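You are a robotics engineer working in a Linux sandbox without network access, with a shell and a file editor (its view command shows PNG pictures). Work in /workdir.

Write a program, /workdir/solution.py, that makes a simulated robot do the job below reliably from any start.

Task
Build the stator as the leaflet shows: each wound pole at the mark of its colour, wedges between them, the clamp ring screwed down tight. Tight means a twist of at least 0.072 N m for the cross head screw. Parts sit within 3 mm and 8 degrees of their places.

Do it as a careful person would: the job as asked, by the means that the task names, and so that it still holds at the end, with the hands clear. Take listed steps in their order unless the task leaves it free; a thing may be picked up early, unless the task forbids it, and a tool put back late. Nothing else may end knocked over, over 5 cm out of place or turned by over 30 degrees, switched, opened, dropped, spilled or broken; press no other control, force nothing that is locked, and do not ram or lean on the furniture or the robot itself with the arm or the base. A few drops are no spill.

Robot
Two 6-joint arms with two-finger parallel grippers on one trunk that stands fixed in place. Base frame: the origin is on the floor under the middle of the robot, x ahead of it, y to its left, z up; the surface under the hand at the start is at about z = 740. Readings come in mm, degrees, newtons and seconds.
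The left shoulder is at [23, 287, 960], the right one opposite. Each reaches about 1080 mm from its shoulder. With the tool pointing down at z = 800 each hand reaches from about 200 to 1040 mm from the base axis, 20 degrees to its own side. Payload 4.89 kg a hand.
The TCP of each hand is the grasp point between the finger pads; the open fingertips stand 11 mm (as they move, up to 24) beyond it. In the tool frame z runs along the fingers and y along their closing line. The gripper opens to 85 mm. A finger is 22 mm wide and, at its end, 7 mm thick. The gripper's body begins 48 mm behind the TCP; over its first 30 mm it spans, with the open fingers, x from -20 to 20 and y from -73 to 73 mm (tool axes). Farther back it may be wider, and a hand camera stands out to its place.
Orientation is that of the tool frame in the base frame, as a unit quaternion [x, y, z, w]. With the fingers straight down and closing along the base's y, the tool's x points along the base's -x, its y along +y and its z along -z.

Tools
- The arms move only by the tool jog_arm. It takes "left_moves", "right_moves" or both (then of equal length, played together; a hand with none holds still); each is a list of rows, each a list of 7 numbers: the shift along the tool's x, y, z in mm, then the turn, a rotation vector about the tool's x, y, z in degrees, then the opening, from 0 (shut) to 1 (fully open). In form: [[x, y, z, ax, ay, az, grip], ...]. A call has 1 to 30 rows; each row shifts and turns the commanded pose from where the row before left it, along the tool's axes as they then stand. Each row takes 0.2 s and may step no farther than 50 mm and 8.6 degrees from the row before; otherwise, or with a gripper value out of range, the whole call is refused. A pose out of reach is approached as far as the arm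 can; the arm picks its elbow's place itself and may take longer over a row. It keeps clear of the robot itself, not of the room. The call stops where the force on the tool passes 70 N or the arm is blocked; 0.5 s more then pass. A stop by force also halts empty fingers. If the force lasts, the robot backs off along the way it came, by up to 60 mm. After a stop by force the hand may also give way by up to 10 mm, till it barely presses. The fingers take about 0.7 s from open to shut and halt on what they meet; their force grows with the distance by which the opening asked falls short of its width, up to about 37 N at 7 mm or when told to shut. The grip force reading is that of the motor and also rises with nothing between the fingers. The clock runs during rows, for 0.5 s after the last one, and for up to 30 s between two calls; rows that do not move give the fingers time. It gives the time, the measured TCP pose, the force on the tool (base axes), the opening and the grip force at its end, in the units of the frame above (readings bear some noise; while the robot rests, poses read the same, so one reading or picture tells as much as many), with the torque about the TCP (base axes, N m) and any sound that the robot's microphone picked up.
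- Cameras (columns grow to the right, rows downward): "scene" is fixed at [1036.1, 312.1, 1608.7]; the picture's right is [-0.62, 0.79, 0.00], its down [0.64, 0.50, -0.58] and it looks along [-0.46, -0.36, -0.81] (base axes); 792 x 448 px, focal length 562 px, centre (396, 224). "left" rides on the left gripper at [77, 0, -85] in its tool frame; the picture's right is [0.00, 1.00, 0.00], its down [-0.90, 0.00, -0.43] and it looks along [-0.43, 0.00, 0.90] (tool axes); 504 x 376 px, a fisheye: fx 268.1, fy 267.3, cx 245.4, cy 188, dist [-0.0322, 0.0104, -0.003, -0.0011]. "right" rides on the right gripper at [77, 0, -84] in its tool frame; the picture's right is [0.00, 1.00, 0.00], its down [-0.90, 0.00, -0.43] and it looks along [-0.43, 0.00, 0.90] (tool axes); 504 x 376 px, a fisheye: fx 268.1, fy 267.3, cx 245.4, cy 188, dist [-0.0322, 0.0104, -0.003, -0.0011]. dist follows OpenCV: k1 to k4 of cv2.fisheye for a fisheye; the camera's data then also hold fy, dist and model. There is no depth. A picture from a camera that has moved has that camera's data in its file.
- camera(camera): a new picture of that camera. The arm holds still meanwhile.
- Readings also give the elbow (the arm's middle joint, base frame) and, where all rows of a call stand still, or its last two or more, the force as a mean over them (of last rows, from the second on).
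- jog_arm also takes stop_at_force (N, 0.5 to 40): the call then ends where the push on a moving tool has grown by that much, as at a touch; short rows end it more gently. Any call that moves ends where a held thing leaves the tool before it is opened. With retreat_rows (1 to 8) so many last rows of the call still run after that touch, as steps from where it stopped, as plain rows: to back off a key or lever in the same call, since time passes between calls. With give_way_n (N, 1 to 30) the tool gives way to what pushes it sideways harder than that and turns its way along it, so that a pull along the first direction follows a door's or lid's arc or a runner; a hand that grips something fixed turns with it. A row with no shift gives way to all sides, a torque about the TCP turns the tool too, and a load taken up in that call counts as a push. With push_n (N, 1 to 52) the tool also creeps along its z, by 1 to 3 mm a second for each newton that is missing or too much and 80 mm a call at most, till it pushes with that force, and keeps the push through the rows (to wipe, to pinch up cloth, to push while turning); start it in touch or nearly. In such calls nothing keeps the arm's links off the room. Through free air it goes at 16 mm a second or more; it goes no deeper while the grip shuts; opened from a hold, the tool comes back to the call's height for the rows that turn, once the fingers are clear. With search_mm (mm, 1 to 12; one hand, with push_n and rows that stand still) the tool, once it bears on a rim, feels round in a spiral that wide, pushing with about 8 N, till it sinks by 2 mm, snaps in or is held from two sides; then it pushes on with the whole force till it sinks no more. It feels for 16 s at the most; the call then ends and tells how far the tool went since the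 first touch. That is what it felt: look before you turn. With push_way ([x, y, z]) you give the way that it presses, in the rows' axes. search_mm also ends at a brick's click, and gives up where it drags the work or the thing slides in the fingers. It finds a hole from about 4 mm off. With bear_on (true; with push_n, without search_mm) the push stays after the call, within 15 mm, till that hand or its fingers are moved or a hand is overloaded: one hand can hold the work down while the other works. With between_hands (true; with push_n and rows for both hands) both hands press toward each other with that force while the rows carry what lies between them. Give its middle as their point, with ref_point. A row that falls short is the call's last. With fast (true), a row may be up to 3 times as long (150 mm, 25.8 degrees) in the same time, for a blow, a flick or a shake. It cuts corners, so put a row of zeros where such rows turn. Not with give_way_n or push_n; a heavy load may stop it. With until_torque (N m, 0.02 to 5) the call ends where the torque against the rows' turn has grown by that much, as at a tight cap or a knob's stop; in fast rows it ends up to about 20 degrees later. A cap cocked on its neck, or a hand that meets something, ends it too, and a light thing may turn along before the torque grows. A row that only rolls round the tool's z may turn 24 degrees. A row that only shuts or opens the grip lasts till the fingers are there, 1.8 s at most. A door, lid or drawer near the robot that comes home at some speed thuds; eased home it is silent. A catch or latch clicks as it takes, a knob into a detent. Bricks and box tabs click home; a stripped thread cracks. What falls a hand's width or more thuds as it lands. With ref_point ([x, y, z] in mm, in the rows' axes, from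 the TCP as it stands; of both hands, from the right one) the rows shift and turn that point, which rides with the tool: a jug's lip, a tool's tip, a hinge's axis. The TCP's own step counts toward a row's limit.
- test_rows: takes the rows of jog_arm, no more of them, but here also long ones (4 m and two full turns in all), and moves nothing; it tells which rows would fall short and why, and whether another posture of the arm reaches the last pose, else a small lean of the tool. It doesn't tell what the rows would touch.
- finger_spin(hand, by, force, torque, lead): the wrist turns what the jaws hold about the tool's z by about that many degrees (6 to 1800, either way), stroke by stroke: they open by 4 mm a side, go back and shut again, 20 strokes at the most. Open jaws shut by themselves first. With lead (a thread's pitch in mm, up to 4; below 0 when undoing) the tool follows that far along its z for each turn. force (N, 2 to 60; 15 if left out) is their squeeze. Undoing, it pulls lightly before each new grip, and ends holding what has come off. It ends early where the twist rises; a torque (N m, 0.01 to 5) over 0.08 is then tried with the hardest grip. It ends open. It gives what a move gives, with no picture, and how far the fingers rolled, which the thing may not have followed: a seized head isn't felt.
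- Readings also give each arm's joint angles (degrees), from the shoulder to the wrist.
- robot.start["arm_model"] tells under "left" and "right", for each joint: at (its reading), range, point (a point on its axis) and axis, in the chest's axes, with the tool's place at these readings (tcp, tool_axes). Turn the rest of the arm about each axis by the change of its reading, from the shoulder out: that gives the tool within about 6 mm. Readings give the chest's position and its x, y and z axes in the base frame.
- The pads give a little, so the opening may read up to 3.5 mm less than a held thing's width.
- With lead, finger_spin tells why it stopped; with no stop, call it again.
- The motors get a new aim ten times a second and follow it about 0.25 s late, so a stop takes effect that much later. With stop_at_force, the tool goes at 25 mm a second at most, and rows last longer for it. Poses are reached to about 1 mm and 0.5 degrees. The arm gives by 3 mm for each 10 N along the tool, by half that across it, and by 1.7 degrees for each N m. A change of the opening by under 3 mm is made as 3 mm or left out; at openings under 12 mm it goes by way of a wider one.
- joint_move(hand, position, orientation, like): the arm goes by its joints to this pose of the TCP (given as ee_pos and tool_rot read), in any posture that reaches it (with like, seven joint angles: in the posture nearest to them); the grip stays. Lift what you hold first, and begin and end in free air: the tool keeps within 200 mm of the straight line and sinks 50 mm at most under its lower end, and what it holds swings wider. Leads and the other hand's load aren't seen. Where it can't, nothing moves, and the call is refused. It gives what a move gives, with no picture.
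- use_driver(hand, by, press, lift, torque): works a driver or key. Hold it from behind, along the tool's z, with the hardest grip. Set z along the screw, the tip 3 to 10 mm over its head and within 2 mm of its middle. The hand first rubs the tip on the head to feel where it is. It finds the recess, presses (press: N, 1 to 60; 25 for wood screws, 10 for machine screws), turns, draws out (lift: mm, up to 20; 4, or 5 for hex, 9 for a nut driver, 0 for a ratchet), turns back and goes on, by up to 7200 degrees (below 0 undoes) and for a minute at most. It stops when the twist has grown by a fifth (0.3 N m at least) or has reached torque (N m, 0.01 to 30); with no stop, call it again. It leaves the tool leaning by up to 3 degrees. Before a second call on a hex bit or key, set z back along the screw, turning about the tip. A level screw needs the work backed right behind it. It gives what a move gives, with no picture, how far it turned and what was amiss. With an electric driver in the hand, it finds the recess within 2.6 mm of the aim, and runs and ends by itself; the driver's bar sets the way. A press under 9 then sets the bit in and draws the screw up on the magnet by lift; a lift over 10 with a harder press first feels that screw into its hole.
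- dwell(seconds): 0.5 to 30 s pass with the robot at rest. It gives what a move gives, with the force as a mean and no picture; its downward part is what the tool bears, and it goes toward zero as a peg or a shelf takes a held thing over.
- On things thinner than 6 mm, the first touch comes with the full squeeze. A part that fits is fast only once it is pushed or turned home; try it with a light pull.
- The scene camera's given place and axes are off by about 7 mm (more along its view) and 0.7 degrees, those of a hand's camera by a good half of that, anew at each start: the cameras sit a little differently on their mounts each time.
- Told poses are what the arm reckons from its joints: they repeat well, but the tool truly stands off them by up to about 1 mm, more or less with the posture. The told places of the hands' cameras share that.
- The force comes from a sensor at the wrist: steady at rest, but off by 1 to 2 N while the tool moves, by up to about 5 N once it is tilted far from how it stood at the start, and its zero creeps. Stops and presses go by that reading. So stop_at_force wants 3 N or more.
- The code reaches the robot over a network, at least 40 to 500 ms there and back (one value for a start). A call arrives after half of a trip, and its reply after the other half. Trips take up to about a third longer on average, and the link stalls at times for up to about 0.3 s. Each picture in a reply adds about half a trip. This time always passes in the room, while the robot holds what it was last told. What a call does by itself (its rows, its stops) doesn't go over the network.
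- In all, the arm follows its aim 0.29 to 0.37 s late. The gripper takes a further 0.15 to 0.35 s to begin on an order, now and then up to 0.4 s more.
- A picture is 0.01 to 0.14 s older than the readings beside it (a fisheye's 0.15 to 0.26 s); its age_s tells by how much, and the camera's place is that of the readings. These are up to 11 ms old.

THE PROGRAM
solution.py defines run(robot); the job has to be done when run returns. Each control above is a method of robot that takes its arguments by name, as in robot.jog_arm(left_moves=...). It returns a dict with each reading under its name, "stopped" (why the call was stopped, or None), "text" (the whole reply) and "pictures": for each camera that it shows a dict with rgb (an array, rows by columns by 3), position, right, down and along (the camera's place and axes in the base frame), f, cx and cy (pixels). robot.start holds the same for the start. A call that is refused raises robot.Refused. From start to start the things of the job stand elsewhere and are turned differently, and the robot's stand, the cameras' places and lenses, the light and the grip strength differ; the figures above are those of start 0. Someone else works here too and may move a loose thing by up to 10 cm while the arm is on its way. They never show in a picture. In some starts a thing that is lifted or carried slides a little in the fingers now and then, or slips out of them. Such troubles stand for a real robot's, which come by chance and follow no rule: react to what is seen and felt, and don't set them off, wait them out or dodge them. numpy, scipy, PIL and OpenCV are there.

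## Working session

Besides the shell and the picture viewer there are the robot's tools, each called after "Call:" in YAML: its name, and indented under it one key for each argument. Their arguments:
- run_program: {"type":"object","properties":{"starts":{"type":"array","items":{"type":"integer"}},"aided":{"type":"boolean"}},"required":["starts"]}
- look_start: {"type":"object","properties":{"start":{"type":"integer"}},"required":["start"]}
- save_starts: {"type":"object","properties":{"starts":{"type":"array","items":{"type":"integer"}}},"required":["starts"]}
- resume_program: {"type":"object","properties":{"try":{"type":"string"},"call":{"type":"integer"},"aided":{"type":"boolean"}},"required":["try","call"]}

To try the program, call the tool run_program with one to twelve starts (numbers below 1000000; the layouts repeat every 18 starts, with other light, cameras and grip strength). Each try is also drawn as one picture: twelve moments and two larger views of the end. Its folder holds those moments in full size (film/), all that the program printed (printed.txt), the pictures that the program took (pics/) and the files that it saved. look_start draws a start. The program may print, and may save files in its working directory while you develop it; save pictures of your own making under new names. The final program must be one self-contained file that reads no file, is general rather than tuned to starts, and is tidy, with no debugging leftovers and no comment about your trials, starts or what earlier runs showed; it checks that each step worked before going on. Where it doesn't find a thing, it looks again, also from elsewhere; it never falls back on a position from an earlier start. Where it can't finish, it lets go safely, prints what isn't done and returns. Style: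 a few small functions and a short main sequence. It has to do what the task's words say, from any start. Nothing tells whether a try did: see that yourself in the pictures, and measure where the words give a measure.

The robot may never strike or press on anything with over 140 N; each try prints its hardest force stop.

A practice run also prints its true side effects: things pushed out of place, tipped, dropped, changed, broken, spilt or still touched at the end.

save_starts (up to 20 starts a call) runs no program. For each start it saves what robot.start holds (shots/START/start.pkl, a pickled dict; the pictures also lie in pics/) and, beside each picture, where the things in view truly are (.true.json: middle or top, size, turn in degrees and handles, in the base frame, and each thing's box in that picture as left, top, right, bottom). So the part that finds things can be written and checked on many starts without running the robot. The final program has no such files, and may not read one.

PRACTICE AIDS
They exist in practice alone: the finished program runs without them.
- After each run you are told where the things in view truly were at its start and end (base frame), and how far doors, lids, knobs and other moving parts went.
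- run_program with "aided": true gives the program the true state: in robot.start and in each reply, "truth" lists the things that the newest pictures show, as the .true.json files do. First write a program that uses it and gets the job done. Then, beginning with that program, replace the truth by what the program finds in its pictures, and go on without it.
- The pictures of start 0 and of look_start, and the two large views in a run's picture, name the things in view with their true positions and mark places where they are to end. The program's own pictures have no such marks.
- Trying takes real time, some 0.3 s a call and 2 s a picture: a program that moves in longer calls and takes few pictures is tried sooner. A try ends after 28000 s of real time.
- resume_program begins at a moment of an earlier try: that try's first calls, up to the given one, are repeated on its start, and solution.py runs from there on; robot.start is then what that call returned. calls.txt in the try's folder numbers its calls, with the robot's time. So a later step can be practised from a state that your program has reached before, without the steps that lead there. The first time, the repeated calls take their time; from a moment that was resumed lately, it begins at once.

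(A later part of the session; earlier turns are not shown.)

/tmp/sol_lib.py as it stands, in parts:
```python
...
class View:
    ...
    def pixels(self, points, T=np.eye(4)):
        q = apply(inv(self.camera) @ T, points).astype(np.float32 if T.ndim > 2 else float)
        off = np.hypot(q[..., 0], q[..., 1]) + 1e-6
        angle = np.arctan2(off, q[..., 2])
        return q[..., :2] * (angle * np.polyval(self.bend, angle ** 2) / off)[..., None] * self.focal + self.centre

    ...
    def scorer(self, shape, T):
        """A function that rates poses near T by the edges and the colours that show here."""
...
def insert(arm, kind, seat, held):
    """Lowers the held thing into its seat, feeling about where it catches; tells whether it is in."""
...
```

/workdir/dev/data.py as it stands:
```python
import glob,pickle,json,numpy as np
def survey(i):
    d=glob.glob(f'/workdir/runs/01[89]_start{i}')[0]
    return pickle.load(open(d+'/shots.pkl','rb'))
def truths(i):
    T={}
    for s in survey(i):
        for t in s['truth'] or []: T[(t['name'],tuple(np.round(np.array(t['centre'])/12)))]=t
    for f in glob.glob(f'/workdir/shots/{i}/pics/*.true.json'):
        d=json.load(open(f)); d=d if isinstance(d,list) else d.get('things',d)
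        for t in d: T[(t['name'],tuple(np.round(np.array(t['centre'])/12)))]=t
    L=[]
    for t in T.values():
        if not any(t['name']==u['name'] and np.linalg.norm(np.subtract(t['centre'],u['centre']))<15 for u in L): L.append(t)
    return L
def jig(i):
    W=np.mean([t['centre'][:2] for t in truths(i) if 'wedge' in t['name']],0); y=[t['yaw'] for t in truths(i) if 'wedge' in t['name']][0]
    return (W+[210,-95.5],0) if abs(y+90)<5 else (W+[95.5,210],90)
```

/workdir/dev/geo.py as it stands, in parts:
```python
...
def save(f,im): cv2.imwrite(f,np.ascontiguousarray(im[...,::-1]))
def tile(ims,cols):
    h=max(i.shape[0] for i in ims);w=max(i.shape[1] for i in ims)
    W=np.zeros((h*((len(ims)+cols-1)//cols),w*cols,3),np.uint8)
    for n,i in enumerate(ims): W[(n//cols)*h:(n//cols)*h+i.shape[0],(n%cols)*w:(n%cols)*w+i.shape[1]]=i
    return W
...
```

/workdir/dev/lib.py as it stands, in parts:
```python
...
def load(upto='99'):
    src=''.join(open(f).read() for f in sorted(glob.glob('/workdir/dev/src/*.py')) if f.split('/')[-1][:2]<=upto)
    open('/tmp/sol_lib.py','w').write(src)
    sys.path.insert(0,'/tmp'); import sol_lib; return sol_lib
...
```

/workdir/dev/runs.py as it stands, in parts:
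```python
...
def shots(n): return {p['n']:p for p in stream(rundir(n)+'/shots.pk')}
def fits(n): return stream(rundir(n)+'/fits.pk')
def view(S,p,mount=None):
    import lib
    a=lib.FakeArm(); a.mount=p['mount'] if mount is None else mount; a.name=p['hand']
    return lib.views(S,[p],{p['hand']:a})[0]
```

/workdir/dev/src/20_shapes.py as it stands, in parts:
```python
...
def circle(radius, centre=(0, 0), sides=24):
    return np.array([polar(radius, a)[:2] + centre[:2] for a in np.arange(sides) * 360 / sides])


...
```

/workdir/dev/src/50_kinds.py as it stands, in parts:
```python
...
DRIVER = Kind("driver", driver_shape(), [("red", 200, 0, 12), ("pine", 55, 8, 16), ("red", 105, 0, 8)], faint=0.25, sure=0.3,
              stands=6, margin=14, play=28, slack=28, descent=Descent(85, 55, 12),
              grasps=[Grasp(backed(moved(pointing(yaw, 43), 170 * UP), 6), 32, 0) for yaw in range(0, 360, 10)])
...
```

```bash
cd /workdir/dev; cat src/40_arm.py src/50_kinds.py
```

```text
# ------------------------------------------------------------------ arms

def pointing(yaw, tilt=0.0):
    """The tool at the origin, pointing down but for a tilt about its closing line."""
    return pose(yaw=yaw, pitch=180 - tilt)


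def backed(T, distance):
    return T @ pose((0, 0, -distance))


def box_points(boxes, spacing):
    grids = [[np.linspace(a, b, int(np.ceil((b - a) / spacing)) + 1) for a, b in zip(*box)] for box in boxes]
    return np.array([point for grid in grids for point in product(*grid)])


BODY = box_points([[(-20, -73, -100), (20, 73, -48)], [(68, -14, -112), (96, 14, -84)],
                   [(-57, -20, -120), (-28, 20, -82)], [(-38, -38, -190), (38, 38, -98)]], 20)
BALL = np.array([polar(np.cos(dip), a, -np.sin(dip)) for dip in (0, 0.5, 1.0, 1.5) for a in range(0, 360, 30)])


@lru_cache(None)
def hand_points(width):
    return np.vstack([box_points(hand_boxes(width)[:-1], 9), BODY])


class Relief:
    """How high things stand over the table, each grown by its margin."""
    CELL = 2.0

    def __init__(self, things):
        self.heights = np.full((700, 800), TABLE, np.float32)
        for margin in {thing.kind.margin for thing in things}:
            points = np.vstack([apply(t.pose, t.kind.shape.points) for t in things if t.kind.margin == margin])
            layer, size = np.zeros_like(self.heights), int(2 * margin / self.CELL) + 1
            np.maximum.at(layer, self.cells(points), points[:, 2])
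            layer = cv2.dilate(layer, cv2.getStructuringElement(cv2.MORPH_ELLIPSE, (size, size)))
            self.heights = np.maximum(self.heights, layer + max(0, margin - 4))

    def cells(self, points):
        cells = np.round((points[:, :2] + (0, 800)) / self.CELL).astype(int)
        return tuple(np.clip(cells, 0, np.subtract(self.heights.shape, 1)).T)

    def clearance(self, points):
        return (points[:, 2] - self.heights[self.cells(points)]).min()


class Arm:
    """One arm. Its posture is: swing, radius, TCP height, and the wrist's pitch, side tilt and roll."""

    def __init__(self, robot, name):
        self.robot, self.name, self.reading = robot, name, robot.start
        self.side = 1 if name == "right" else -1
        self.base = np.array([60, -420.0 * self.side, 960])
        self.mount = np.eye(4)  # where the camera truly sits, from where it is told to
        self.opening = 85.0
        self.thing, self.held = None, None  # what it holds, and that thing's pose in the tool frame

    def read(self, name):
        return np.array(self.reading[f"{self.name}_{name}"], float)

    @property
    def pose(self):
        T = pose(self.read("ee_pos"))
        T[:3, :3] = Rotation.from_quat(self.read("tool_rot")).as_matrix()
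        return T

    @property
    def width(self):
        return float(self.read("gripper_width"))

    def posture(self, T):
        """The postures for tool poses, and how far each stretches the arm."""
        wrist = T[..., :3, 3] - 242 * T[..., :3, 2] - self.base
        out = np.maximum(norm(wrist[..., :2], axis=-1), 134)
        swing = np.arctan2(wrist[..., 1], wrist[..., 0]) - np.arcsin(self.side * 133.5 / out)
        ahead, left = ((np.cos(a)[..., None] * T[..., 0, :3] + np.sin(a)[..., None] * T[..., 1, :3])
                       for a in (swing, swing + np.pi / 2))
        pitch = np.arctan2(-ahead[..., 2], -T[..., 2, 2])
        radius = np.sqrt(out ** 2 - 133.5 ** 2) - 100 * np.cos(pitch)
        angles = np.degrees([swing, pitch, np.arcsin(left[..., 2]), np.arctan2(-left[..., 0], left[..., 1])])
        posture = np.stack([angles[0], radius, T[..., 2, 3], *angles[1:]], -1)
        return posture, np.hypot(radius, wrist[..., 2] + 100 * np.sin(pitch))

    def tool_at(self, posture):
        swing, radius, height, pitch, tilt, roll = posture
        T = pose(yaw=swing) @ pose((radius + 100 * np.cos(np.radians(pitch)), self.side * 133.5, 0), 0, pitch, tilt)
        T = moved(T @ pose(yaw=roll) @ pointing(0) @ pose((0, 0, 242)), self.base)
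        T[2, 3] = height
        return T

    def reaches(self, T, spare=0):
        posture, stretch = self.posture(T)
        return (stretch < 808 - spare) & (posture[..., 1] > 130) & (abs(posture[..., 5]) < 171 - spare) & (
            T[..., 2, 2] < -0.55)

    def points(self, T, width):
        """Points on the hand, the wrist and the forearm."""
        (swing, radius, _, pitch, _, _), stretch = self.posture(T)
        wrist = place(backed(T, 242))
        knuckle = wrist - 100 * pose(yaw=swing, pitch=pitch)[:3, 0]
        forearm = self.base + polar(radius, swing, knuckle[2] - self.base[2])
        rise = np.arccos(min(1, (stretch ** 2 - 26800) / (784 * stretch))) - np.arctan2(knuckle[2] - self.base[2], radius)
        to_elbow = polar(-np.cos(rise), swing, np.sin(rise))
        balls = [wrist, knuckle, (knuckle + forearm) / 2, forearm, forearm + 70 * to_elbow, forearm + 140 * to_elbow]
        return np.vstack([apply(T, hand_points(round(width)))] + [centre + 48 * BALL for centre in balls])

    def clearance(self, T, relief, width):
        return relief.clearance(self.points(T, width))

    def sweep(self, a, b):
        """Tool poses from posture a to posture b, each within a row's step of the one before."""
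        count = 1
        while norm(b - a) > 0.01:
            poses = [self.tool_at(a + (b - a) * k / count) for k in range(count + 1)]
            steps = np.array([step_between(A, B) for A, B in zip(poses, poses[1:])])
            excess = max(norm(steps[:, :3], axis=1).max() / 42, norm(steps[:, 3:], axis=1).max() / 8)
            if excess <= 1:
                return poses[1:]
            count = int(count * excess) + 1
        return []

    def route(self, goal, relief):
        """Legs that lead up, over and down to the goal, clear of all things."""
        def clearance(T):
            return relief.clearance(np.vstack([self.points(T, self.width), apply(T, load)]))

        load = apply(self.held, self.thing.kind.shape.points) if self.thing else np.zeros((0, 3))
        start, end = (self.posture(T)[0] for T in (self.pose, goal))
        needs = [min(clearance(self.pose), 8) - 1, 8, min(clearance(goal), 8) - 1]
        low, high = sorted((start[2], end[2]))
        for rise, pull in sorted(product((0, 25, 60, 110, 170, 230, 290), (0, 40, 100, 180, 260)), key=sum):
            height, radius = max(low + rise, min(high, 930)), max(start[1], end[1]) - pull
            stops = [start, *(np.r_[p[0], min(p[1], radius), max(p[2], height), p[3:]] for p in (start, end)), end]
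            legs = [self.sweep(a, b) for a, b in zip(stops, stops[1:])]
            if all(self.reaches(T, -4) and clearance(T) >= need for leg, need in zip(legs, needs) for T in leg):
                return legs
        raise Failure(f"the {self.name} arm has no clear way")

    def play(self, poses, step=45.0, **options):
        """Takes the tool straight from pose to pose; tells whether something stopped it."""
        rows = []
        for A, B in zip([self.pose, *poses], poses):
            way = step_between(A, B)
            count = int(max(norm(way[:3]) / step, norm(way[3:]) / 8.4)) + 1
            stops = nudges(np.outer(np.linspace(0, 1, count + 1), way))
            rows += [[*step_between(a, b).tolist(), self.opening / 85] for a, b in zip(stops, stops[1:])]
        for first in range(0, len(rows), 30):
            self.reading = self.robot.jog_arm(**{f"{self.name}_moves": rows[first:first + 30]}, **options)
            if self.reading["stopped"]:
                return True
        return False

    def line(self, goal, step=25.0, **options):
        return self.play([goal], step, **options)

    def settle(self, goal):
        """Goes straight to a near pose, and again while the reading is off."""
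        for _ in range(3):
            miss = step_between(self.pose, goal)
            if gap(place(self.pose), place(goal)) > 0.6 or norm(miss[:3]) > 1.2 or norm(miss[3:]) > 0.6:
                self.line(goal)

    def travel(self, goal, relief):
        for leg in self.route(goal, relief):
            if self.play(leg):
                raise Failure(f"the {self.name} arm was stopped on its way")

    def lower(self, depth, step=2.0, force=4):
        """Goes down by depth at most; tells whether it touched something."""
        return self.line(moved(self.pose, -depth * UP), step, stop_at_force=force)

    def fingers(self, opening):
        if opening != self.opening:
            self.opening = float(opening)
            self.play([self.pose])
        if opening:
            self.thing = None

    def look(self):
        return View(self.robot.camera(camera=self.name)["pictures"][self.name], self)


# ------------------------------------------------------------------ the parts

Grasp = namedtuple("Grasp", "pose width cost")


def pinches(spots, lowest, width, half_length, cost=0.0, tilts=(0, 15, 30, 45)):
    """Grasps at (point, yaw) spots, with the pads' lowest corner at a height in the part's frame."""
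    grasps = []
    for (point, yaw), tilt, sign in product(spots, tilts, (1, -1)):
        if tilt or sign > 0:
            corner = np.r_[point[:2], lowest] - polar(sign * (min(11, half_length + 1) * (1 - tilt / 60) if tilt else 11), yaw)
            T = moved(pointing(yaw, sign * tilt), corner) @ pose((-11 * sign, 0, -finger_length(width)))
            grasps.append(Grasp(T, width, cost + tilt))
    return grasps


def round_about(step, radius=0.0, first=0):
    return [(polar(radius, a), a + quarter) for a in range(first, first + 360, step) for quarter in (90, 270)[:1 + (radius > 0)]]


@dataclass(frozen=True)
class Descent:
    """Heights over a thing's place as it is put there."""
    entry: float  # where the hand stops to look
    bite: float  # where the thing may first meet something
    caught: float  # below which it is guided, and falls home if let go
    drop: float = 0.0  # where it is let go


@dataclass(eq=False)
class Kind:
    """A kind of thing: how it is found, held and put in."""
    name: str
    shape: Shape
    signs: list = ()  # colour, height, inner and outer radius of what marks it from above
    count: int = 1
    faint: float = 0.0  # the least rating of a sighting from afar
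    sure: float = 0.0  # the least rating of a sighting from close by
    turn: float = 0.0  # how far its yaw must be searched
    stands: float = 0.0  # its height over the table where it waits
    margin: float = 4.0  # how wide a berth the hand gives it
    grasps: list = ()
    play: float = 16.0  # how much wider than it the fingers open to take it
    slack: float = 8.0  # and to let it go
    descent: Descent = None  # into its seat
    crown: float = 0.0  # from which height on it shows when seated


def pole_kind(colour):
    grasps = []
    for askew in (0, 10, -10, 20, -20, 30, -30):
        cost, tilts = (40 + abs(askew), (30, 45, 55)) if askew else (0, (0, 15, 30, 45, 55))
        grasps += pinches(round_about(180, first=askew), 46, 12 + abs(askew) / 5, 8, cost, tilts)
        grasps += pinches(round_about(180, first=askew + 90), 46, 16 + abs(askew) / 8, 6, cost + 12, tilts)
    signs = [(colour, 50, 0, 10), (colour, 25, 0, 16), ("no " + colour, 40, 34, 44), ("wood", 10, 34, 44)]
    return Kind(colour + " pole", pole_shape(colour), signs, count=2, faint=0.2, sure=0.36, turn=180,
                grasps=grasps, descent=Descent(70, 40, 18), crown=42)


JIG = Kind("jig", jig_shape(), [("grey", RIM, 52, 66)] + [(colour, 8, 72, 92) for colour in POLE_ANGLES], sure=0.45)
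LEAFLET = Kind("leaflet", leaflet_shape(), margin=16)
POLES = {colour: pole_kind(colour) for colour in POLE_ANGLES}
DISC = Kind("disc", disc_shape(), [("grey", 2, 24, 44), ("grey", 2, 44, 48), ("wood", 2, 54, 64)], faint=0.52, sure=0.5,
            grasps=pinches(round_about(30), 5, 40.6, 10, tilts=(0, 10, 20, 30)), slack=9, descent=Descent(58, 46, 10))
WEDGE = Kind("wedge", wedge_shape(), [("green", 55, 0, 6), ("green", 35, 0, 6)], count=6, faint=0.33, sure=0.42, turn=180,
             stands=4, grasps=pinches(round_about(180), 43, 14, 8), play=12, slack=5,
             descent=Descent(70, 52, 26, 17), crown=54)
RING = Kind("clamp ring", ring_shape(), [("grey", 10, 55, 65), ("wood", 5, 0, 44), ("wood", 5, 72, 82)], faint=0.5, sure=0.5,
            turn=60, grasps=pinches(round_about(120, 59.5, 90), 3, 13.5, 10, tilts=(0, 10, 20)), descent=Descent(40, 24, 17.5, 15))
SCREW = Kind("screw", screw_shape(), [("steel", 18, 0, 4), ("pine", 9, 8, 12), ("pine", 9, 20, 30)], count=3, faint=0.2,
             sure=0.25, stands=4, grasps=pinches(round_about(30), 13.7, 8.5, 4, tilts=(0, 15, 23, 30)), play=12, slack=6, descent=Descent(34, 14, 4), crown=12)
DRIVER = Kind("driver", driver_shape(), [("red", 200, 0, 12), ("pine", 55, 8, 16), ("red", 105, 0, 8)], faint=0.25, sure=0.3,
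              stands=6, margin=14, play=28, slack=28, descent=Descent(85, 55, 12),
              grasps=[Grasp(backed(moved(pointing(yaw, 43), 170 * UP), 6), 32, 0) for yaw in range(0, 360, 10)])
PARTS = (DISC, *POLES.values(), WEDGE, RING, SCREW)
SET_DOWN = Descent(30, 16, 4)  # onto the table or into a holder


@dataclass(eq=False)
class Thing:
    kind: Kind
    pose: np.ndarray


def steps():
    """The leaflet's steps: each a kind of part and its seats in the jig, with a seat's like poses."""
    def seat(radius, angle, height, turn=360):
        return [pose(polar(radius, angle, height), angle + yaw) for yaw in range(0, 360, turn)]

    yield DISC, [seat(0, 0, 8, 30)]
    for colour, angles in POLE_ANGLES.items():
        yield POLES[colour], [seat(41.1, a, 10) for a in angles]
    yield WEDGE, [seat(44, a, 10) for a in range(30, 360, 60)]
    yield RING, [seat(0, 0, RIM, 120)]
    yield SCREW, [seat(LUG_RADIUS, a, 45, 30) for a in LUG_ANGLES]
```

```bash
cd /workdir/dev; cat src/60_bench.py src/70_build.py
```

```text
# ------------------------------------------------------------------ the bench

def best_views(shape, T, views, count=2):
    """The nearest views that show most of a thing."""
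    points = apply(T, shape.edges[::4, :3])
    shown = [(view.shows(points).mean(), view) for view in views]
    most = max(share for share, _ in shown)
    views = [view for share, view in shown if share >= 0.75 * most]
    return sorted(views, key=lambda view: norm(place(view.camera) - place(T)))[:count]


class Bench:
    """The arms, and what is known of the things before them."""

    def __init__(self, robot):
        self.arms = [Arm(robot, "left"), Arm(robot, "right")]
        self.jig, self.driver, self.chart = None, None, None
        self.fixed, self.loose = [], []
        self.surveys = 0

    def relief(self, but=None):
        return Relief([thing for thing in self.fixed + self.loose if thing is not but])

    def park(self, arm):
        goal = moved(pointing(0), (350, -400 * arm.side, 1150))
        if norm(place(arm.pose) - place(goal)) > 20:
            arm.travel(goal, self.relief())

    def call(self, arm):
        """Gets the other arm out of this one's way."""
        for other in self.arms:
            if other is not arm and gap(place(other.pose), other.base) > 320:
                self.park(other)

    def survey(self):
        """Pictures of the whole table from above, each time from somewhat other places."""
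        views, (dx, dy) = [], ((0, 0), (-50, 70), (20, -70))[self.surveys % 3]
        self.surveys += 1
        for arm in self.arms:
            if self.jig is not None:
                self.call(arm)
            arm.fingers(0)
            for x, tilt in ((850, 15), (700, 0), (480, 0)):
                goal = moved(pointing(0, tilt), (x + dx, -(170 + dy) * arm.side, 1080))
                if arm.reaches(goal):
                    arm.travel(goal, self.relief())
                    views.append(arm.look())
            self.park(arm)
        return views

    def sightings(self, kind, chart):
        """The things of a kind that a chart shows round the jig, the likeliest first."""
        found = []
        for point in chart.peaks(kind.signs, kind.count + 3, 16 if kind is SCREW else 26, place(self.jig)):
            guess = pose(point + kind.stands * UP)
            T, score = fit(kind.shape, guess, best_views(kind.shape, guess, chart.views), (10, 10, 0, 0, 0, kind.turn))
            on_jig = abs(apply(inv(self.jig), place(T))[:2]).max() < 98
            if score > kind.faint and not on_jig and all(gap(place(T), place(other)) > 15 for _, other in found):
                found.append((score - gap(place(T), place(self.jig)) / 4000, T))
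        return [Thing(kind, T) for _, T in sorted(found, key=lambda pair: -pair[0])]

    def take_stock(self, views):
        self.chart, self.loose = Chart(views), []
        for kind in PARTS:
            missing = kind.count - sum(thing.kind is kind for thing in self.fixed)
            self.loose += self.sightings(kind, self.chart)[:missing] if missing else []

    def find_fixtures(self, views):
        """Finds the jig, the driver and the leaflet, which stands behind the jig; tells whether it did."""
        chart = Chart(views)
        fits = [fit(JIG.shape, pose(point), best_views(JIG.shape, pose(point), views, 1), (20, 20, 0, 0, 0, 180))
                for point in chart.peaks(JIG.signs, 2, 80)]
        jig, score = max(fits, key=lambda result: result[1], default=(None, 0))
        if score < JIG.sure:
            return False
        self.jig = calibrate(views, jig)
        drivers = self.sightings(DRIVER, chart)
        if not drivers:
            return False
        leaflet = self.jig @ pose((0, -220, 0))
        near = best_views(LEAFLET.shape, leaflet, views, 3)
        for spans, grain in (((150, 150, 0, 0, 0, 20), 5), ((20, 20, 0, 0, 0, 4), 1)):
            leaflet = fit(LEAFLET.shape, leaflet, near, spans, grain=grain)[0]
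        self.driver = drivers[0]
        self.fixed = [Thing(JIG, self.jig), Thing(LEAFLET, leaflet), self.driver]
        return True

    def views_of_jig(self, arm):
        """Pictures of the jig with the hand turned three ways."""
        relief, centre = self.relief(), apply(self.jig, RIM * UP)
        outward = np.degrees(np.arctan2(*(centre - arm.base)[1::-1]))
        views = []
        for roll in (-110, 0, 110):
            goals = [pose(centre, outward, -tilt) @ pointing(roll + more) @ pose((-35, 0, -120))
                     for tilt in (0, 10, 20, 30) for more in (0, 25, -25)]
            goals = [T for T in goals if arm.reaches(T, 5) and arm.clearance(T, relief, 0) > 30]
            if goals:
                arm.travel(goals[0], relief)
                views.append(arm.look())
        return views

    def explore(self):
        views = self.survey()
        while not self.find_fixtures(views):
            if self.surveys == 3:
                raise Failure("the jig or the driver was not found")
            views = self.survey()
        for arm in self.arms:
            self.call(arm)
            views += self.views_of_jig(arm)
        self.jig = self.fixed[0].pose = calibrate(views, self.jig)
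        self.take_stock(views)


def calibrate(views, jig):
    """Works out how the cameras sit on the hands from their views of the jig; gives the jig's pose."""
    arms = sorted({view.arm for view in views}, key=lambda arm: arm.name)
    marks = JIG.shape.edges[::6, :3]
    for spans in ((12, 12, 12, 0, 0, 0), (3, 3, 3, 0, 0, 2)):
        sights = []
        for view in views:
            shown = view.shows(apply(jig, marks))
            T, score = fit(JIG.shape, jig, [view], spans) if shown.mean() > 0.7 else (None, 0)
            if score > JIG.sure:
                sights.append((view, marks[shown], view.pixels(marks[shown], T)))

        def errors(x):
            for arm, mount in zip(arms, x[3:].reshape(-1, 6)):
                arm.mount = nudges(mount)
            T = nudged(jig, (x[0], x[1], 0, 0, 0, x[2]))
            misses = [(view.pixels(points, T) - pixels).ravel() / 3 for view, points, pixels in sights]
            return np.concatenate(misses + [x[3:] / np.tile([4, 4, 6, 0.4, 0.4, 0.4], len(arms))])

        x = least_squares(errors, np.zeros(3 + 6 * len(arms)), loss="soft_l1").x
        errors(x)
        jig = nudged(jig, (x[0], x[1], 0, 0, 0, x[2]))
    return jig


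Plan = namedtuple("Plan", "arm grasp goal")


def plans(bench, thing, goals, descent, relief):
    """The ways to take a thing to one of the goals with one grasp, the best first."""
    kind, options = thing.kind, []
    grasps = np.array([grasp.pose for grasp in kind.grasps])
    takes, puts = thing.pose @ grasps, np.array(goals)[None] @ grasps[:, None]
    for arm in bench.arms:
        fits = arm.reaches(takes, 3) & arm.reaches(moved(takes, 25 * UP), 3)
        fits = fits[:, None] & arm.reaches(puts, 3) & arm.reaches(moved(puts, descent.entry * UP), 3)
        now, take, put = (arm.posture(T)[0] for T in (arm.pose, takes, puts))
        turning = abs(take[:, 5] - now[5])[:, None] + abs(put[..., 5] - take[:, None, 5])
        costs = np.array([grasp.cost for grasp in kind.grasps])[:, None] + turning / 40 + (
            put[..., 1] + take[:, None, 1]) / 100 + 3 * (now[2] > 1100)
        options += [(costs[g, s], Plan(arm, kind.grasps[g], goals[s])) for g, s in zip(*np.nonzero(fits))]
    for _, plan in sorted(options, key=lambda option: option[0]):
        put = moved(plan.goal @ plan.grasp.pose, descent.drop * UP)
        if can_take(plan, thing, relief) and plan.arm.clearance(put, relief, plan.grasp.width + kind.slack) > -0.5:
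            yield plan


def can_take(plan, thing, relief):
    take, opening = thing.pose @ plan.grasp.pose, plan.grasp.width + thing.kind.play
    return plan.arm.reaches(take) and all(
        plan.arm.clearance(backed(take, distance), relief, opening) > 0.5 for distance in (0, 25, 50))


def free_spots(bench, thing):
    """Bare places on the table between the jig and the things round it, the nearest to the robot first."""
    others = np.vstack([apply(t.pose, t.kind.shape.points) for t in bench.fixed + bench.loose if t is not thing])
    room = norm(thing.kind.shape.points[:, :2], axis=1).max() + 35
    spots = [apply(bench.jig, polar(radius, a)) for radius in range(140, 300, 30) for a in range(0, 360, 15)]
    spots = [spot for spot in spots if gap(others, spot).min() > room and bench.chart.is_bare(spot, room - 10)]
    return sorted(spots, key=lambda spot: min(gap(spot, arm.base) for arm in bench.arms))


def choose_plan(bench, thing, seats):
    """A plan that takes the thing to a seat, or else to a place on the table from where one does."""
    kind, relief = thing.kind, bench.relief(but=thing)
    plan = next(plans(bench, thing, seats, kind.descent, relief), None)
    if plan and plan.grasp.cost <= 32:
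        return plan
    for spot in free_spots(bench, thing)[:12]:
        stops = [T for T in (pose(spot, yaw) for yaw in range(0, 360, 30))
                 if any(way.grasp.cost <= 20 for way in islice(plans(bench, Thing(kind, T), seats, kind.descent, relief), 1))]
        for way in plans(bench, thing, stops, SET_DOWN, relief) if stops else ():
            return way
    return plan



# ------------------------------------------------------------------ putting parts in

def approach(bench, thing, choose):
    """Brings a hand before the thing and finds its exact pose; gives the plan chosen from there."""
    kind, viewer = thing.kind, None
    for _ in range(4):
        plan = choose()
        if plan is None:
            raise Failure(f"no hand can take the {kind.name} where it is needed")
        arm, before = plan.arm, backed(thing.pose @ plan.grasp.pose, 50)
        way = step_between(arm.pose, before)
        if arm is viewer and norm(way[:3]) < 20 and norm(way[3:]) < 20:
            break
        bench.call(arm)
        arm.fingers(plan.grasp.width + kind.play)
        arm.travel(before, bench.relief())
        viewer = arm
        T, score = fit(kind.shape, thing.pose, [arm.look()], (12, 12, 0, 0, 0, kind.turn))
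        if score < kind.sure:
            raise Failure(f"the {kind.name} is not where it was")
        thing.pose = T
    return plan


def take(thing, plan):
    """Grips the thing and lifts it clear of where it stood."""
    arm, grasp, goal = plan.arm, plan.grasp, thing.pose @ plan.grasp.pose
    arm.fingers(grasp.width + thing.kind.play)
    arm.line(backed(goal, 25))
    if not arm.line(goal, 3, stop_at_force=5):
        arm.settle(goal)
        arm.fingers(0)
        if -5 < arm.width - grasp.width < 3:
            arm.thing, arm.held = thing, nudges(step_between(arm.pose, goal) * (1, 0, 1, 0, 1, 0)) @ inv(grasp.pose)
            arm.line(moved(arm.pose, (80 if thing.kind is DRIVER else 25) * UP), 10)
            return check_grip(arm)
    arm.fingers(grasp.width + thing.kind.play)
    arm.line(backed(goal, 50))
    raise Failure(f"the fingers did not get round the {thing.kind.name}")


def check_grip(arm):
    if arm.width < 3:
        thing, arm.thing = arm.thing, None
        raise Failure(f"the {thing.kind.name} slipped out of the fingers")


def see_held(arm):
    """Looks how the thing sits in the fingers; gives the view."""
    check_grip(arm)
    view, shape, expected = arm.look(), arm.thing.kind.shape, arm.pose @ arm.held
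    closing = np.degrees(np.arctan2(-arm.pose[0, 1], arm.pose[1, 1]))
    pads = pose(apply(arm.pose, (0, 0, finger_length(arm.width) - 6)), closing)
    if arm.thing.kind is DRIVER:
        T = fit(shape, expected, [view], (0, 0, 10, 0, 8, 0), pads, grain=1.5)[0]
        T = fit(shape, T, [view], (3, 1, 1, 1.5, 1.5, 0), pads)[0]
    else:
        T, best = fit(shape, expected, [view], (1.5, 1.5, 0, 0, 0, 0), pads)
        centred = nudged(expected, (0, (place(T) - place(expected)) @ pads[:3, 1], 0, 0, 0, 0), pads)
        for spans in ((0, 0, 12, 0, 20, 0), (8, 0, 12, 0, 20, 0)):
            slid, score = fit(shape, centred, [view], spans, pads)
            if score > best + 0.04:
                T, best = slid, score
    arm.held = inv(arm.pose) @ T
    return view


def seeming_shift(bench, view):
    """How far off the jig stands by this hand's reckoning; the ring, once it is on, stands for it."""
    mark = next((thing for thing in bench.fixed if thing.kind is RING), bench.fixed[0])
    T, score = fit(mark.kind.shape, mark.pose, [view], (2.5, 2.5, 0, 0, 0, 0))
    shift = place(T) - place(mark.pose)
    return shift if score > 0.42 and norm(shift) < 3.5 else np.zeros(3)


def set_in(bench, arm, goal, descent):
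    """Lowers the held thing into its place, trying round about where it catches; tells whether it is in."""
    arm.travel(moved(goal, descent.entry * UP) @ inv(arm.held), bench.relief(but=arm.thing))
    for offset in [0 * UP] * 2 + [polar(radius, a) for radius in (1.5, 3) for a in (0, 180, 120, 300, 240, 60)]:
        view = see_held(arm)
        shift = seeming_shift(bench, view) if gap(place(goal), place(bench.jig)) < 90 else 0
        put = moved(goal, offset + shift) @ inv(arm.held)
        arm.line(moved(put, (descent.bite + 4) * UP))
        arm.settle(moved(put, (descent.bite + 4) * UP))
        arm.lower(descent.bite + 4 - (descent.drop or -3))
        check_grip(arm)
        if arm.pose[2, 3] - put[2, 3] < descent.caught:
            return True
        arm.line(moved(arm.pose, (put[2, 3] + descent.entry - arm.pose[2, 3]) * UP), 10)
    return False


def release(arm, grasp):
    arm.fingers(grasp.width + arm.thing.kind.slack)
    arm.line(moved(arm.pose, 25 * UP))
    arm.line(backed(arm.pose, 25))


def is_seated(bench, arm, thing):
    view = arm.look()
    crown, seat = thing.kind.shape.between(thing.kind.crown), moved(thing.pose, seeming_shift(bench, view))
    T, score = fit(crown, seat, [view], (1.5, 1.5, 0, 0, 0, 0))
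    T, score = fit(crown, moved(seat, 14 * UP), [view], (0, 0, 10, 0, 0, 0))
    return True


def bring(bench, thing, seats):
    """Takes a thing to one of the seats, or to a better place on the table; gives the seat it is now in."""
    kind = thing.kind
    plan = approach(bench, thing, lambda: choose_plan(bench, thing, seats))
    arm, seat = plan.arm, next((seat for seat in seats if seat is plan.goal), None)
    take(thing, plan)
    if not set_in(bench, arm, plan.goal, SET_DOWN if seat is None else kind.descent):
        set_in(bench, arm, thing.pose, SET_DOWN)
        release(arm, plan.grasp)
        raise Failure(f"the {kind.name} does not go in")
    release(arm, plan.grasp)
    thing.pose = plan.goal
    if seat is not None and not is_seated(bench, arm, thing):
        raise Failure(f"the {kind.name} does not sit in its place")
    return seat


def install(bench, kind, seats):
    """Fills all the seats with parts of a kind; each seat is a list of like poses in the jig."""
    seats, failures = [[bench.jig @ T for T in seat] for seat in seats], 0
    while seats:
        try:
            thing = next((thing for thing in bench.loose if thing.kind is kind), None)
            if thing is None:
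                raise Failure(f"a {kind.name} was not found")
            filled = bring(bench, thing, sum(seats, []))
        except Failure as failure:
            failures += 1
            if failures > 2:
                raise
            print(f"Looking again: {failure}.")
            bench.take_stock(bench.survey())
            continue
        if filled is not None:
            seats = [seat for seat in seats if not any(T is filled for T in seat)]
            bench.loose.remove(thing)
            bench.fixed.append(thing)
```

```bash
cd /workdir/dev; cat debug.py; cat build.sh; cat runs.py; cat lib.py; ls /workdir/runs; ls /workdir/runs/023_start1/pics
```

```text
# ================================================================== DEBUG
import pickle as _pk, sys as _sys, os as _os, traceback as _tb
_D = dict(shots=0, calls=0, t=0, truth=None)
def _r(x, n=1): return np.round(np.asarray(x, float), n).tolist()
def _who(depth=2):
    f = _sys._getframe(depth); names = []
    while f and len(names) < 2:
        n = f.f_code.co_name
        if not n.startswith(('_', '<')) and n not in ('play', 'line'): names.append(n)
        f = f.f_back
    return '/'.join(names[::-1])
def _log(*a):
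    with open('log.txt', 'a') as f: print(f"[{_D['calls']} {_D['t']:.0f}s]", *a, file=f)
def _watch(r, n):
    arm = _D.get('arms', {}).get(n); T = pose(r[n + '_ee_pos']); T[:3, :3] = Rotation.from_quat(r[n + '_tool_rot']).as_matrix()
    if arm is None or arm.thing is None or not r.get('truth') or arm.opening: _D['held'] = None; return
    k = arm.thing.kind; L = [t for t in r['truth'] if k.name.split()[-1] in t['name'] and k.name.split()[0] in t['name']]
    h = _D.get('held'); c = apply(arm.held, (k.shape.points.min(0) + k.shape.points.max(0)) / 2) if h is None else h[0]
    if not L: return
    t = min(L, key=lambda t: norm(apply(inv(T), t['centre']) - c)); d = apply(inv(T), t['centre']) - c
    if h is None:
        if norm(d) < 25: _D['held'] = (c + d, t['tilt'])
    elif k is not DRIVER and (2.5 < norm(d) < 25 or r[n + '_gripper_width'] < 3):
        _log('SLID', k.name, _who(3), 'tool', _r(d), 'base', _r(T[:3, :3] @ d), 'tilt', h[1], '->', t['tilt'], 'at', t['centre'], 'w', r[n + '_gripper_width']); _D['held'] = (c + d, t['tilt'])
_ainit = Arm.__init__
def _ainit2(s, robot, name): _ainit(s, robot, name); _D.setdefault('arms', {})[name] = s
Arm.__init__ = _ainit2
_see = see_held
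def see_held(arm):
    old = arm.held; v = _see(arm); d = step_between(old, arm.held)
    if arm.thing.kind is DRIVER: _log('TIP', _r(place(arm.held)), 'axis', _r(step_between(inv(GRIP), arm.held)[3:]))
    elif abs(d[2]) > 2 or norm(d[3:]) > 2.5: _log('NOTE seen slid', arm.thing.kind.name, _r(d))
    return v
_turn = turn_screw
def turn_screw(arm, head, stroke, careful):
    a = tip_of(arm); r = _turn(arm, head, stroke, careful)
    t = min([t for t in _D['truth'] or [] if 'screw' in t['name']], key=lambda t: gap(t['centre'], head), default=None)
    _log('STROKE', 'tip', _r(a - head), '->', _r(tip_of(arm) - head), 'held' if r else '', t and gap(t['centre'], head) < 9 and (t['yaw'], t['foot_top_z'], _r(np.array(t['centre'][:2]) - head[:2])))
    return r
class _Robot:
    def __init__(s, robot): s.robot = robot; s.start = robot.start; s.Refused = robot.Refused
    def __getattr__(s, name):
        def call(**kw):
            r = getattr(s.robot, name)(**kw); _D['calls'] += 1; _D['t'] = r.get('time', _D['t'])
            if r.get('truth'): _D['truth'] = r['truth']
            if name != 'camera':
                n = 'left' if 'left_moves' in kw else 'right'; rows = kw.get(n + '_moves', [])
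                opts = {k: v for k, v in kw.items() if k in ('push_n', 'search_mm', 'stop_at_force', 'until_torque')}
                extra = {k: v for k, v in r.items() if not k.startswith(('left', 'right', 'chest', 'text', 'time', 'truth', 'pictures', 'stopped', 'arm_model', 'stops so'))}
                with open('moves.pk', 'ab') as f: _pk.dump(dict(who=_who(), name=name, kw=kw, call=_D['calls'], r={k: v for k, v in r.items() if k not in ('pictures', 'arm_model')}), f)
                _watch(r, n)
                _log('  mv', _who(), n[0], len(rows), opts or '', r[n + '_ee_pos'], 'F', r[n + '_contact_force'], 'Mz', r[n + '_torque'][2], 'w', r[n + '_gripper_width'], (r['stopped'] or '')[:110], extra or '')
            else: _D['pic'] = r['pictures'][kw['camera']]
            return r
        return call
_look = Arm.look
def _look2(self):
    v = _look(self); v.n = _D['shots']; _D['shots'] += 1
    p = dict(_D['pic']); p.update(tag=_who(), hand=self.name, T=self.pose, width=self.width, truth=_D['truth'], mount=self.mount, n=v.n, call=_D['calls'])
    with open('shots.pk', 'ab') as f: _pk.dump(p, f)
    return v
Arm.look = _look2
_fit = fit
def _true_near(T, shape):
    c = apply(T, (shape.points.min(0) + shape.points.max(0)) / 2)
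    L = [t for t in _D['truth'] or [] if norm(np.array(t['centre']) - c) < 22]
    t = min(L, key=lambda t: norm(np.array(t['centre']) - c), default=None)
    return '' if t is None else f"| true {t['name'][:9]} d{_r(np.array(t['centre']) - c)} yaw {t['yaw']} tilt {t['tilt']} z {t['foot_top_z']}"
def fit(shape, T, views, spans, pivot=None, grain=1.0):
    R, s = _fit(shape, T, views, spans, pivot, grain); who = _who()
    if 'calibrate' not in who:
        P = pose(place(T)) if pivot is None else pivot
        d = step_between(np.eye(4), inv(P) @ R @ inv(T) @ P); s0 = rating([v.scorer(shape, T) for v in views], T[None])[0]
        name = next((k.name for k in (*PARTS, JIG, DRIVER, LEAFLET) if k.shape is shape), '')
        _log('FIT', who, name, 'pic', [v.n for v in views], f'{s0:.2f}->{s:.2f}', 'd', _r(d), 'at', _r(place(R)), round(float(np.degrees(np.arctan2(R[1, 0], R[0, 0])))), _true_near(R, shape) if 'sightings' not in who else '')
        with open('fits.pk', 'ab') as f: _pk.dump(dict(who=who, name=name, pics=[v.n for v in views], T=T, R=R, s=s, s0=s0, spans=spans, pivot=pivot, edges=shape.edges, spots=shape.spots, boxes=shape.boxes, mount=views[0].arm.mount), f)
    return R, s
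_calibrate = calibrate
def calibrate(views, jig):
    jig = _calibrate(views, jig)
    _log('CAL', _r(place(jig)), _r(np.degrees(np.arctan2(jig[1, 0], jig[0, 0])), 2), {a.name: _r(step_between(np.eye(4), a.mount), 2) for a in {v.arm for v in views}})
    return jig
_choose = choose_plan
def choose_plan(bench, thing, seats):
    p = _choose(bench, thing, seats)
    _log('PLAN', thing.kind.name, _r(place(thing.pose), 0), p and (p.arm.name, p.grasp.cost, _r(place(p.goal), 0), _r(p.arm.posture(thing.pose @ p.grasp.pose)[0], 0)))
    return p
_finit = Failure.__init__
def _finit2(s, *a): _finit(s, *a); _log('FAILURE', *a)
Failure.__init__ = _finit2
_KINDS = {k.name: k for k in (*PARTS, JIG, DRIVER, LEAFLET)}
def _checkpoint(bench, tag):
    st = dict(jig=bench.jig, fixed=[(t.kind.name, t.pose) for t in bench.fixed], loose=[(t.kind.name, t.pose) for t in bench.loose], layers={0: bench.chart.layer(0)},
              arms=[(a.mount, a.opening) for a in bench.arms], surveys=bench.surveys, D={k: _D[k] for k in ('calls', 'shots')})
    _pk.dump(st, open(f"state{_D['calls']}.pkl", 'wb')); _log('STATE', tag)
_bring = bring
def bring(bench, thing, seats):
    _checkpoint(bench, thing.kind.name); return _bring(bench, thing, seats)
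_tighten = tighten_screws
def tighten_screws(bench):
    _checkpoint(bench, 'driver')
    if not _os.path.exists('/workdir/dev/NODRIVER'): return _tighten(bench)
_RESUME = None
if _RESUME:
    def _explore(bench):
        st = _pk.load(open(_RESUME, 'rb')); bench.jig = st['jig']; bench.surveys = st['surveys']; _D.update(st['D'])
        bench.fixed, bench.loose = ([Thing(_KINDS[n], T) for n, T in st[k]] for k in ('fixed', 'loose'))
        bench.driver = [t for t in bench.fixed if t.kind is DRIVER][0]; bench.chart = Chart([]); bench.chart.layers = st['layers']
        for a, (m, o) in zip(bench.arms, st['arms']): a.mount, a.opening = m, o
    Bench.explore = _explore
    _install = install
    def install(bench, kind, seats):
        _install(bench, kind, [s for s in seats if not any(t.kind is kind and norm(place(t.pose) - place(bench.jig @ s[0])) < 5 for t in bench.fixed)])
_run = run
def run(robot):
    try: _run(_Robot(robot))
    except Exception: _log(_tb.format_exc()); raise
    _log('END')
#!/bin/bash
# build.sh [final | STATEFILE [EXPERIMENT]]
cd /workdir/dev
cat src/*.py > /workdir/solution.py
if [ "$1" != final ]; then
  if [ -n "$1" ]; then sed "s#^_RESUME = None#_RESUME = '$(realpath /workdir/runs/$1)'#" debug.py >> /workdir/solution.py; else cat debug.py >> /workdir/solution.py; fi
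  [ -n "$2" ] && cat "$2" >> /workdir/solution.py
fi
python3 -c "import sys; sys.path.insert(0,'/workdir'); sys.dont_write_bytecode=True; import solution; print('ok')"
import pickle,glob
def stream(path):
    out=[]
    with open(path,'rb') as f:
        while True:
            try: out.append(pickle.load(f))
            except EOFError: return out
def rundir(n): return sorted(glob.glob(f'/workdir/runs/{n}*'))[0]
def shots(n): return {p['n']:p for p in stream(rundir(n)+'/shots.pk')}
def fits(n): return stream(rundir(n)+'/fits.pk')
def view(S,p,mount=None):
    import lib
    a=lib.FakeArm(); a.mount=p['mount'] if mount is None else mount; a.name=p['hand']
    return lib.views(S,[p],{p['hand']:a})[0]
import glob,sys,types,time
sys.path.insert(0,'/workdir/dev')
from data import survey,truths,jig as truejig
from geo import save,tile
def load(upto='99'):
    src=''.join(open(f).read() for f in sorted(glob.glob('/workdir/dev/src/*.py')) if f.split('/')[-1][:2]<=upto)
    open('/tmp/sol_lib.py','w').write(src)
    sys.path.insert(0,'/tmp'); import sol_lib; return sol_lib
class FakeArm:
    def __init__(s):
        import numpy as np; s.mount=np.eye(4)
def views(S,shots,arms=None):
    arms=arms or {'left':FakeArm(),'right':FakeArm()}; out=[]
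    for p in shots:
        if 'T' not in p:
            import numpy as np
            R=np.array([p['right'],p['down'],p['along']]).T@np.array([[0,1,0],[-.903,0,-.43],[-.43,0,.903]]); T=np.eye(4); T[:3,:3]=R; T[:3,3]=p['position']-R@[77,0,-84.5]; p['T']=T; p['width']=85
        a=arms[p['hand']]; a.pose=p['T']; a.width=p['width']; v=S.View(p,a); v.rgb=p['rgb']; v.p=p; out.append(v)
    return out
def overlay(S,v,shape,T,half=40,sc=4,text=''):
    import numpy as np,cv2
    rate=v.scorer(shape,T); cl={n:c.cell_contents for n,c in zip(rate.__code__.co_freevars,rate.__closure__)}
    c=v.pixels(shape.edges[:,:3].mean(0),T); c=np.round(c)
    M=np.array([[sc,0,-(c[0]-half)*sc],[0,sc,-(c[1]-half)*sc]],float)
    im=cv2.warpAffine(v.rgb,M,(2*half*sc,2*half*sc),flags=cv2.INTER_CUBIC)
    im=np.clip(im*(100/np.median(v.rgb[:200])),0,255).astype(np.uint8)
    for u in v.pixels(cl['edges'][:,:3],T): cv2.circle(im,tuple(np.round(M@[*u,1]).astype(int).tolist()),1,(0,255,255),-1)
    cv2.putText(im,text,(3,14),0,0.5,(255,255,255)); return im

class FakeRobot:
    def __init__(s):
        s.start={'left_ee_pos':[350,400,1150],'right_ee_pos':[350,-400,1150],'left_tool_rot':[0,1,0,0],'right_tool_rot':[0,1,0,0],'left_gripper_width':0,'right_gripper_width':0}
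def setpose(a,T,w=None):
    from scipy.spatial.transform import Rotation
    a.reading=dict(a.reading); a.reading[a.name+'_ee_pos']=T[:3,3].tolist(); a.reading[a.name+'_tool_rot']=Rotation.from_matrix(T[:3,:3]).as_quat().tolist()
    if w is not None: a.reading[a.name+'_gripper_width']=w
def bviews(S,bench,shots):
    out=[]
    for p in shots:
        a=[a for a in bench.arms if a.name==p['hand']][0]; keep=a.reading; setpose(a,p['T'],p['width']); v=S.View(p,a); v.rgb=p['rgb']; v.p=p; out.append(v); a.reading=keep
    return out
def yawof(T):
    import numpy as np; return round(float(np.degrees(np.arctan2(T[1,0],T[0,0]))),1)
002_start4
003_start1
004_start1
005_start1
006_start1
007_start1
008_start1
009_start1
010_start1
011_start1
012_start1
013_start1
014_start1
015_start1
016_start1
017_start1
018_start0
018_start1
018_start10
018_start11
018_start2
018_start3
018_start4
018_start5
018_start6
018_start7
018_start8
018_start9
019_start12
019_start13
019_start14
019_start15
019_start16
019_start17
020_start1
021_start1
021_start4
022_start1
023_start1
413_right.json
413_right.png
417_right.json
417_right.png
423_right.json
423_right.png
425_right.json
425_right.png
431_right.json
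431_right.png
438_right.json
438_right.png
444_right.json
444_right.png
450_right.json
450_right.png
457_right.json
457_right.png
462_right.json
462_right.png
467_right.json
467_right.png
473_right.json
473_right.png
```

```bash
cd /workdir/dev; cat > /tmp/b1.py <<'E'
import sys; sys.path.insert(0,'/workdir/dev')
import lib,runs,numpy as np,cv2
S=lib.load()
sh=runs.shots('023'); F=[f for f in runs.fits('023') if f['name']=='driver' and 'see_held' in f['who']]
ims=[]
for f in F[1::2][:6]:
    p=sh[f['pics'][0]]; v=runs.view(S,p)
    im=cv2.resize(p['rgb'],None,fx=1.3,fy=1.3,interpolation=cv2.INTER_CUBIC)
    rate=v.scorer(S.DRIVER.shape,f['R']); cl={n:c.cell_contents for n,c in zip(rate.__code__.co_freevars,rate.__closure__)}
    for u in v.pixels(cl['edges'][:,:3],f['R']): cv2.circle(im,tuple(np.round(u*1.3).astype(int).tolist()),1,(0,255,255),-1)
    cv2.putText(im,str(p['n']),(3,14),0,0.5,(255,255,255)); ims.append(im)
    t=[t for t in p['truth'] if 'driver' in t['name']]
    print(p['n'],t and {k:t[0][k] for k in t[0] if k not in('name',)})
lib.save('/tmp/o.png',lib.tile(ims,3)) if False else cv2.imwrite('/tmp/o.png',np.vstack([np.hstack(ims[:3]),np.hstack(ims[3:6])])[...,::-1])
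E
OMP_NUM_THREADS=1 python3 /tmp/b1.py
```

```text
66 {'centre': [945.0, -176.0, 928.0], 'size': [204.0, 34.0, 31.0], 'yaw': 166.0, 'tilt': 87, 'foot_top_z': [825.0, 1031.0], 'handles': [[949.0, -177.0, 985.0]]}
67 []
68 []
69 []
70 []
71 []
```

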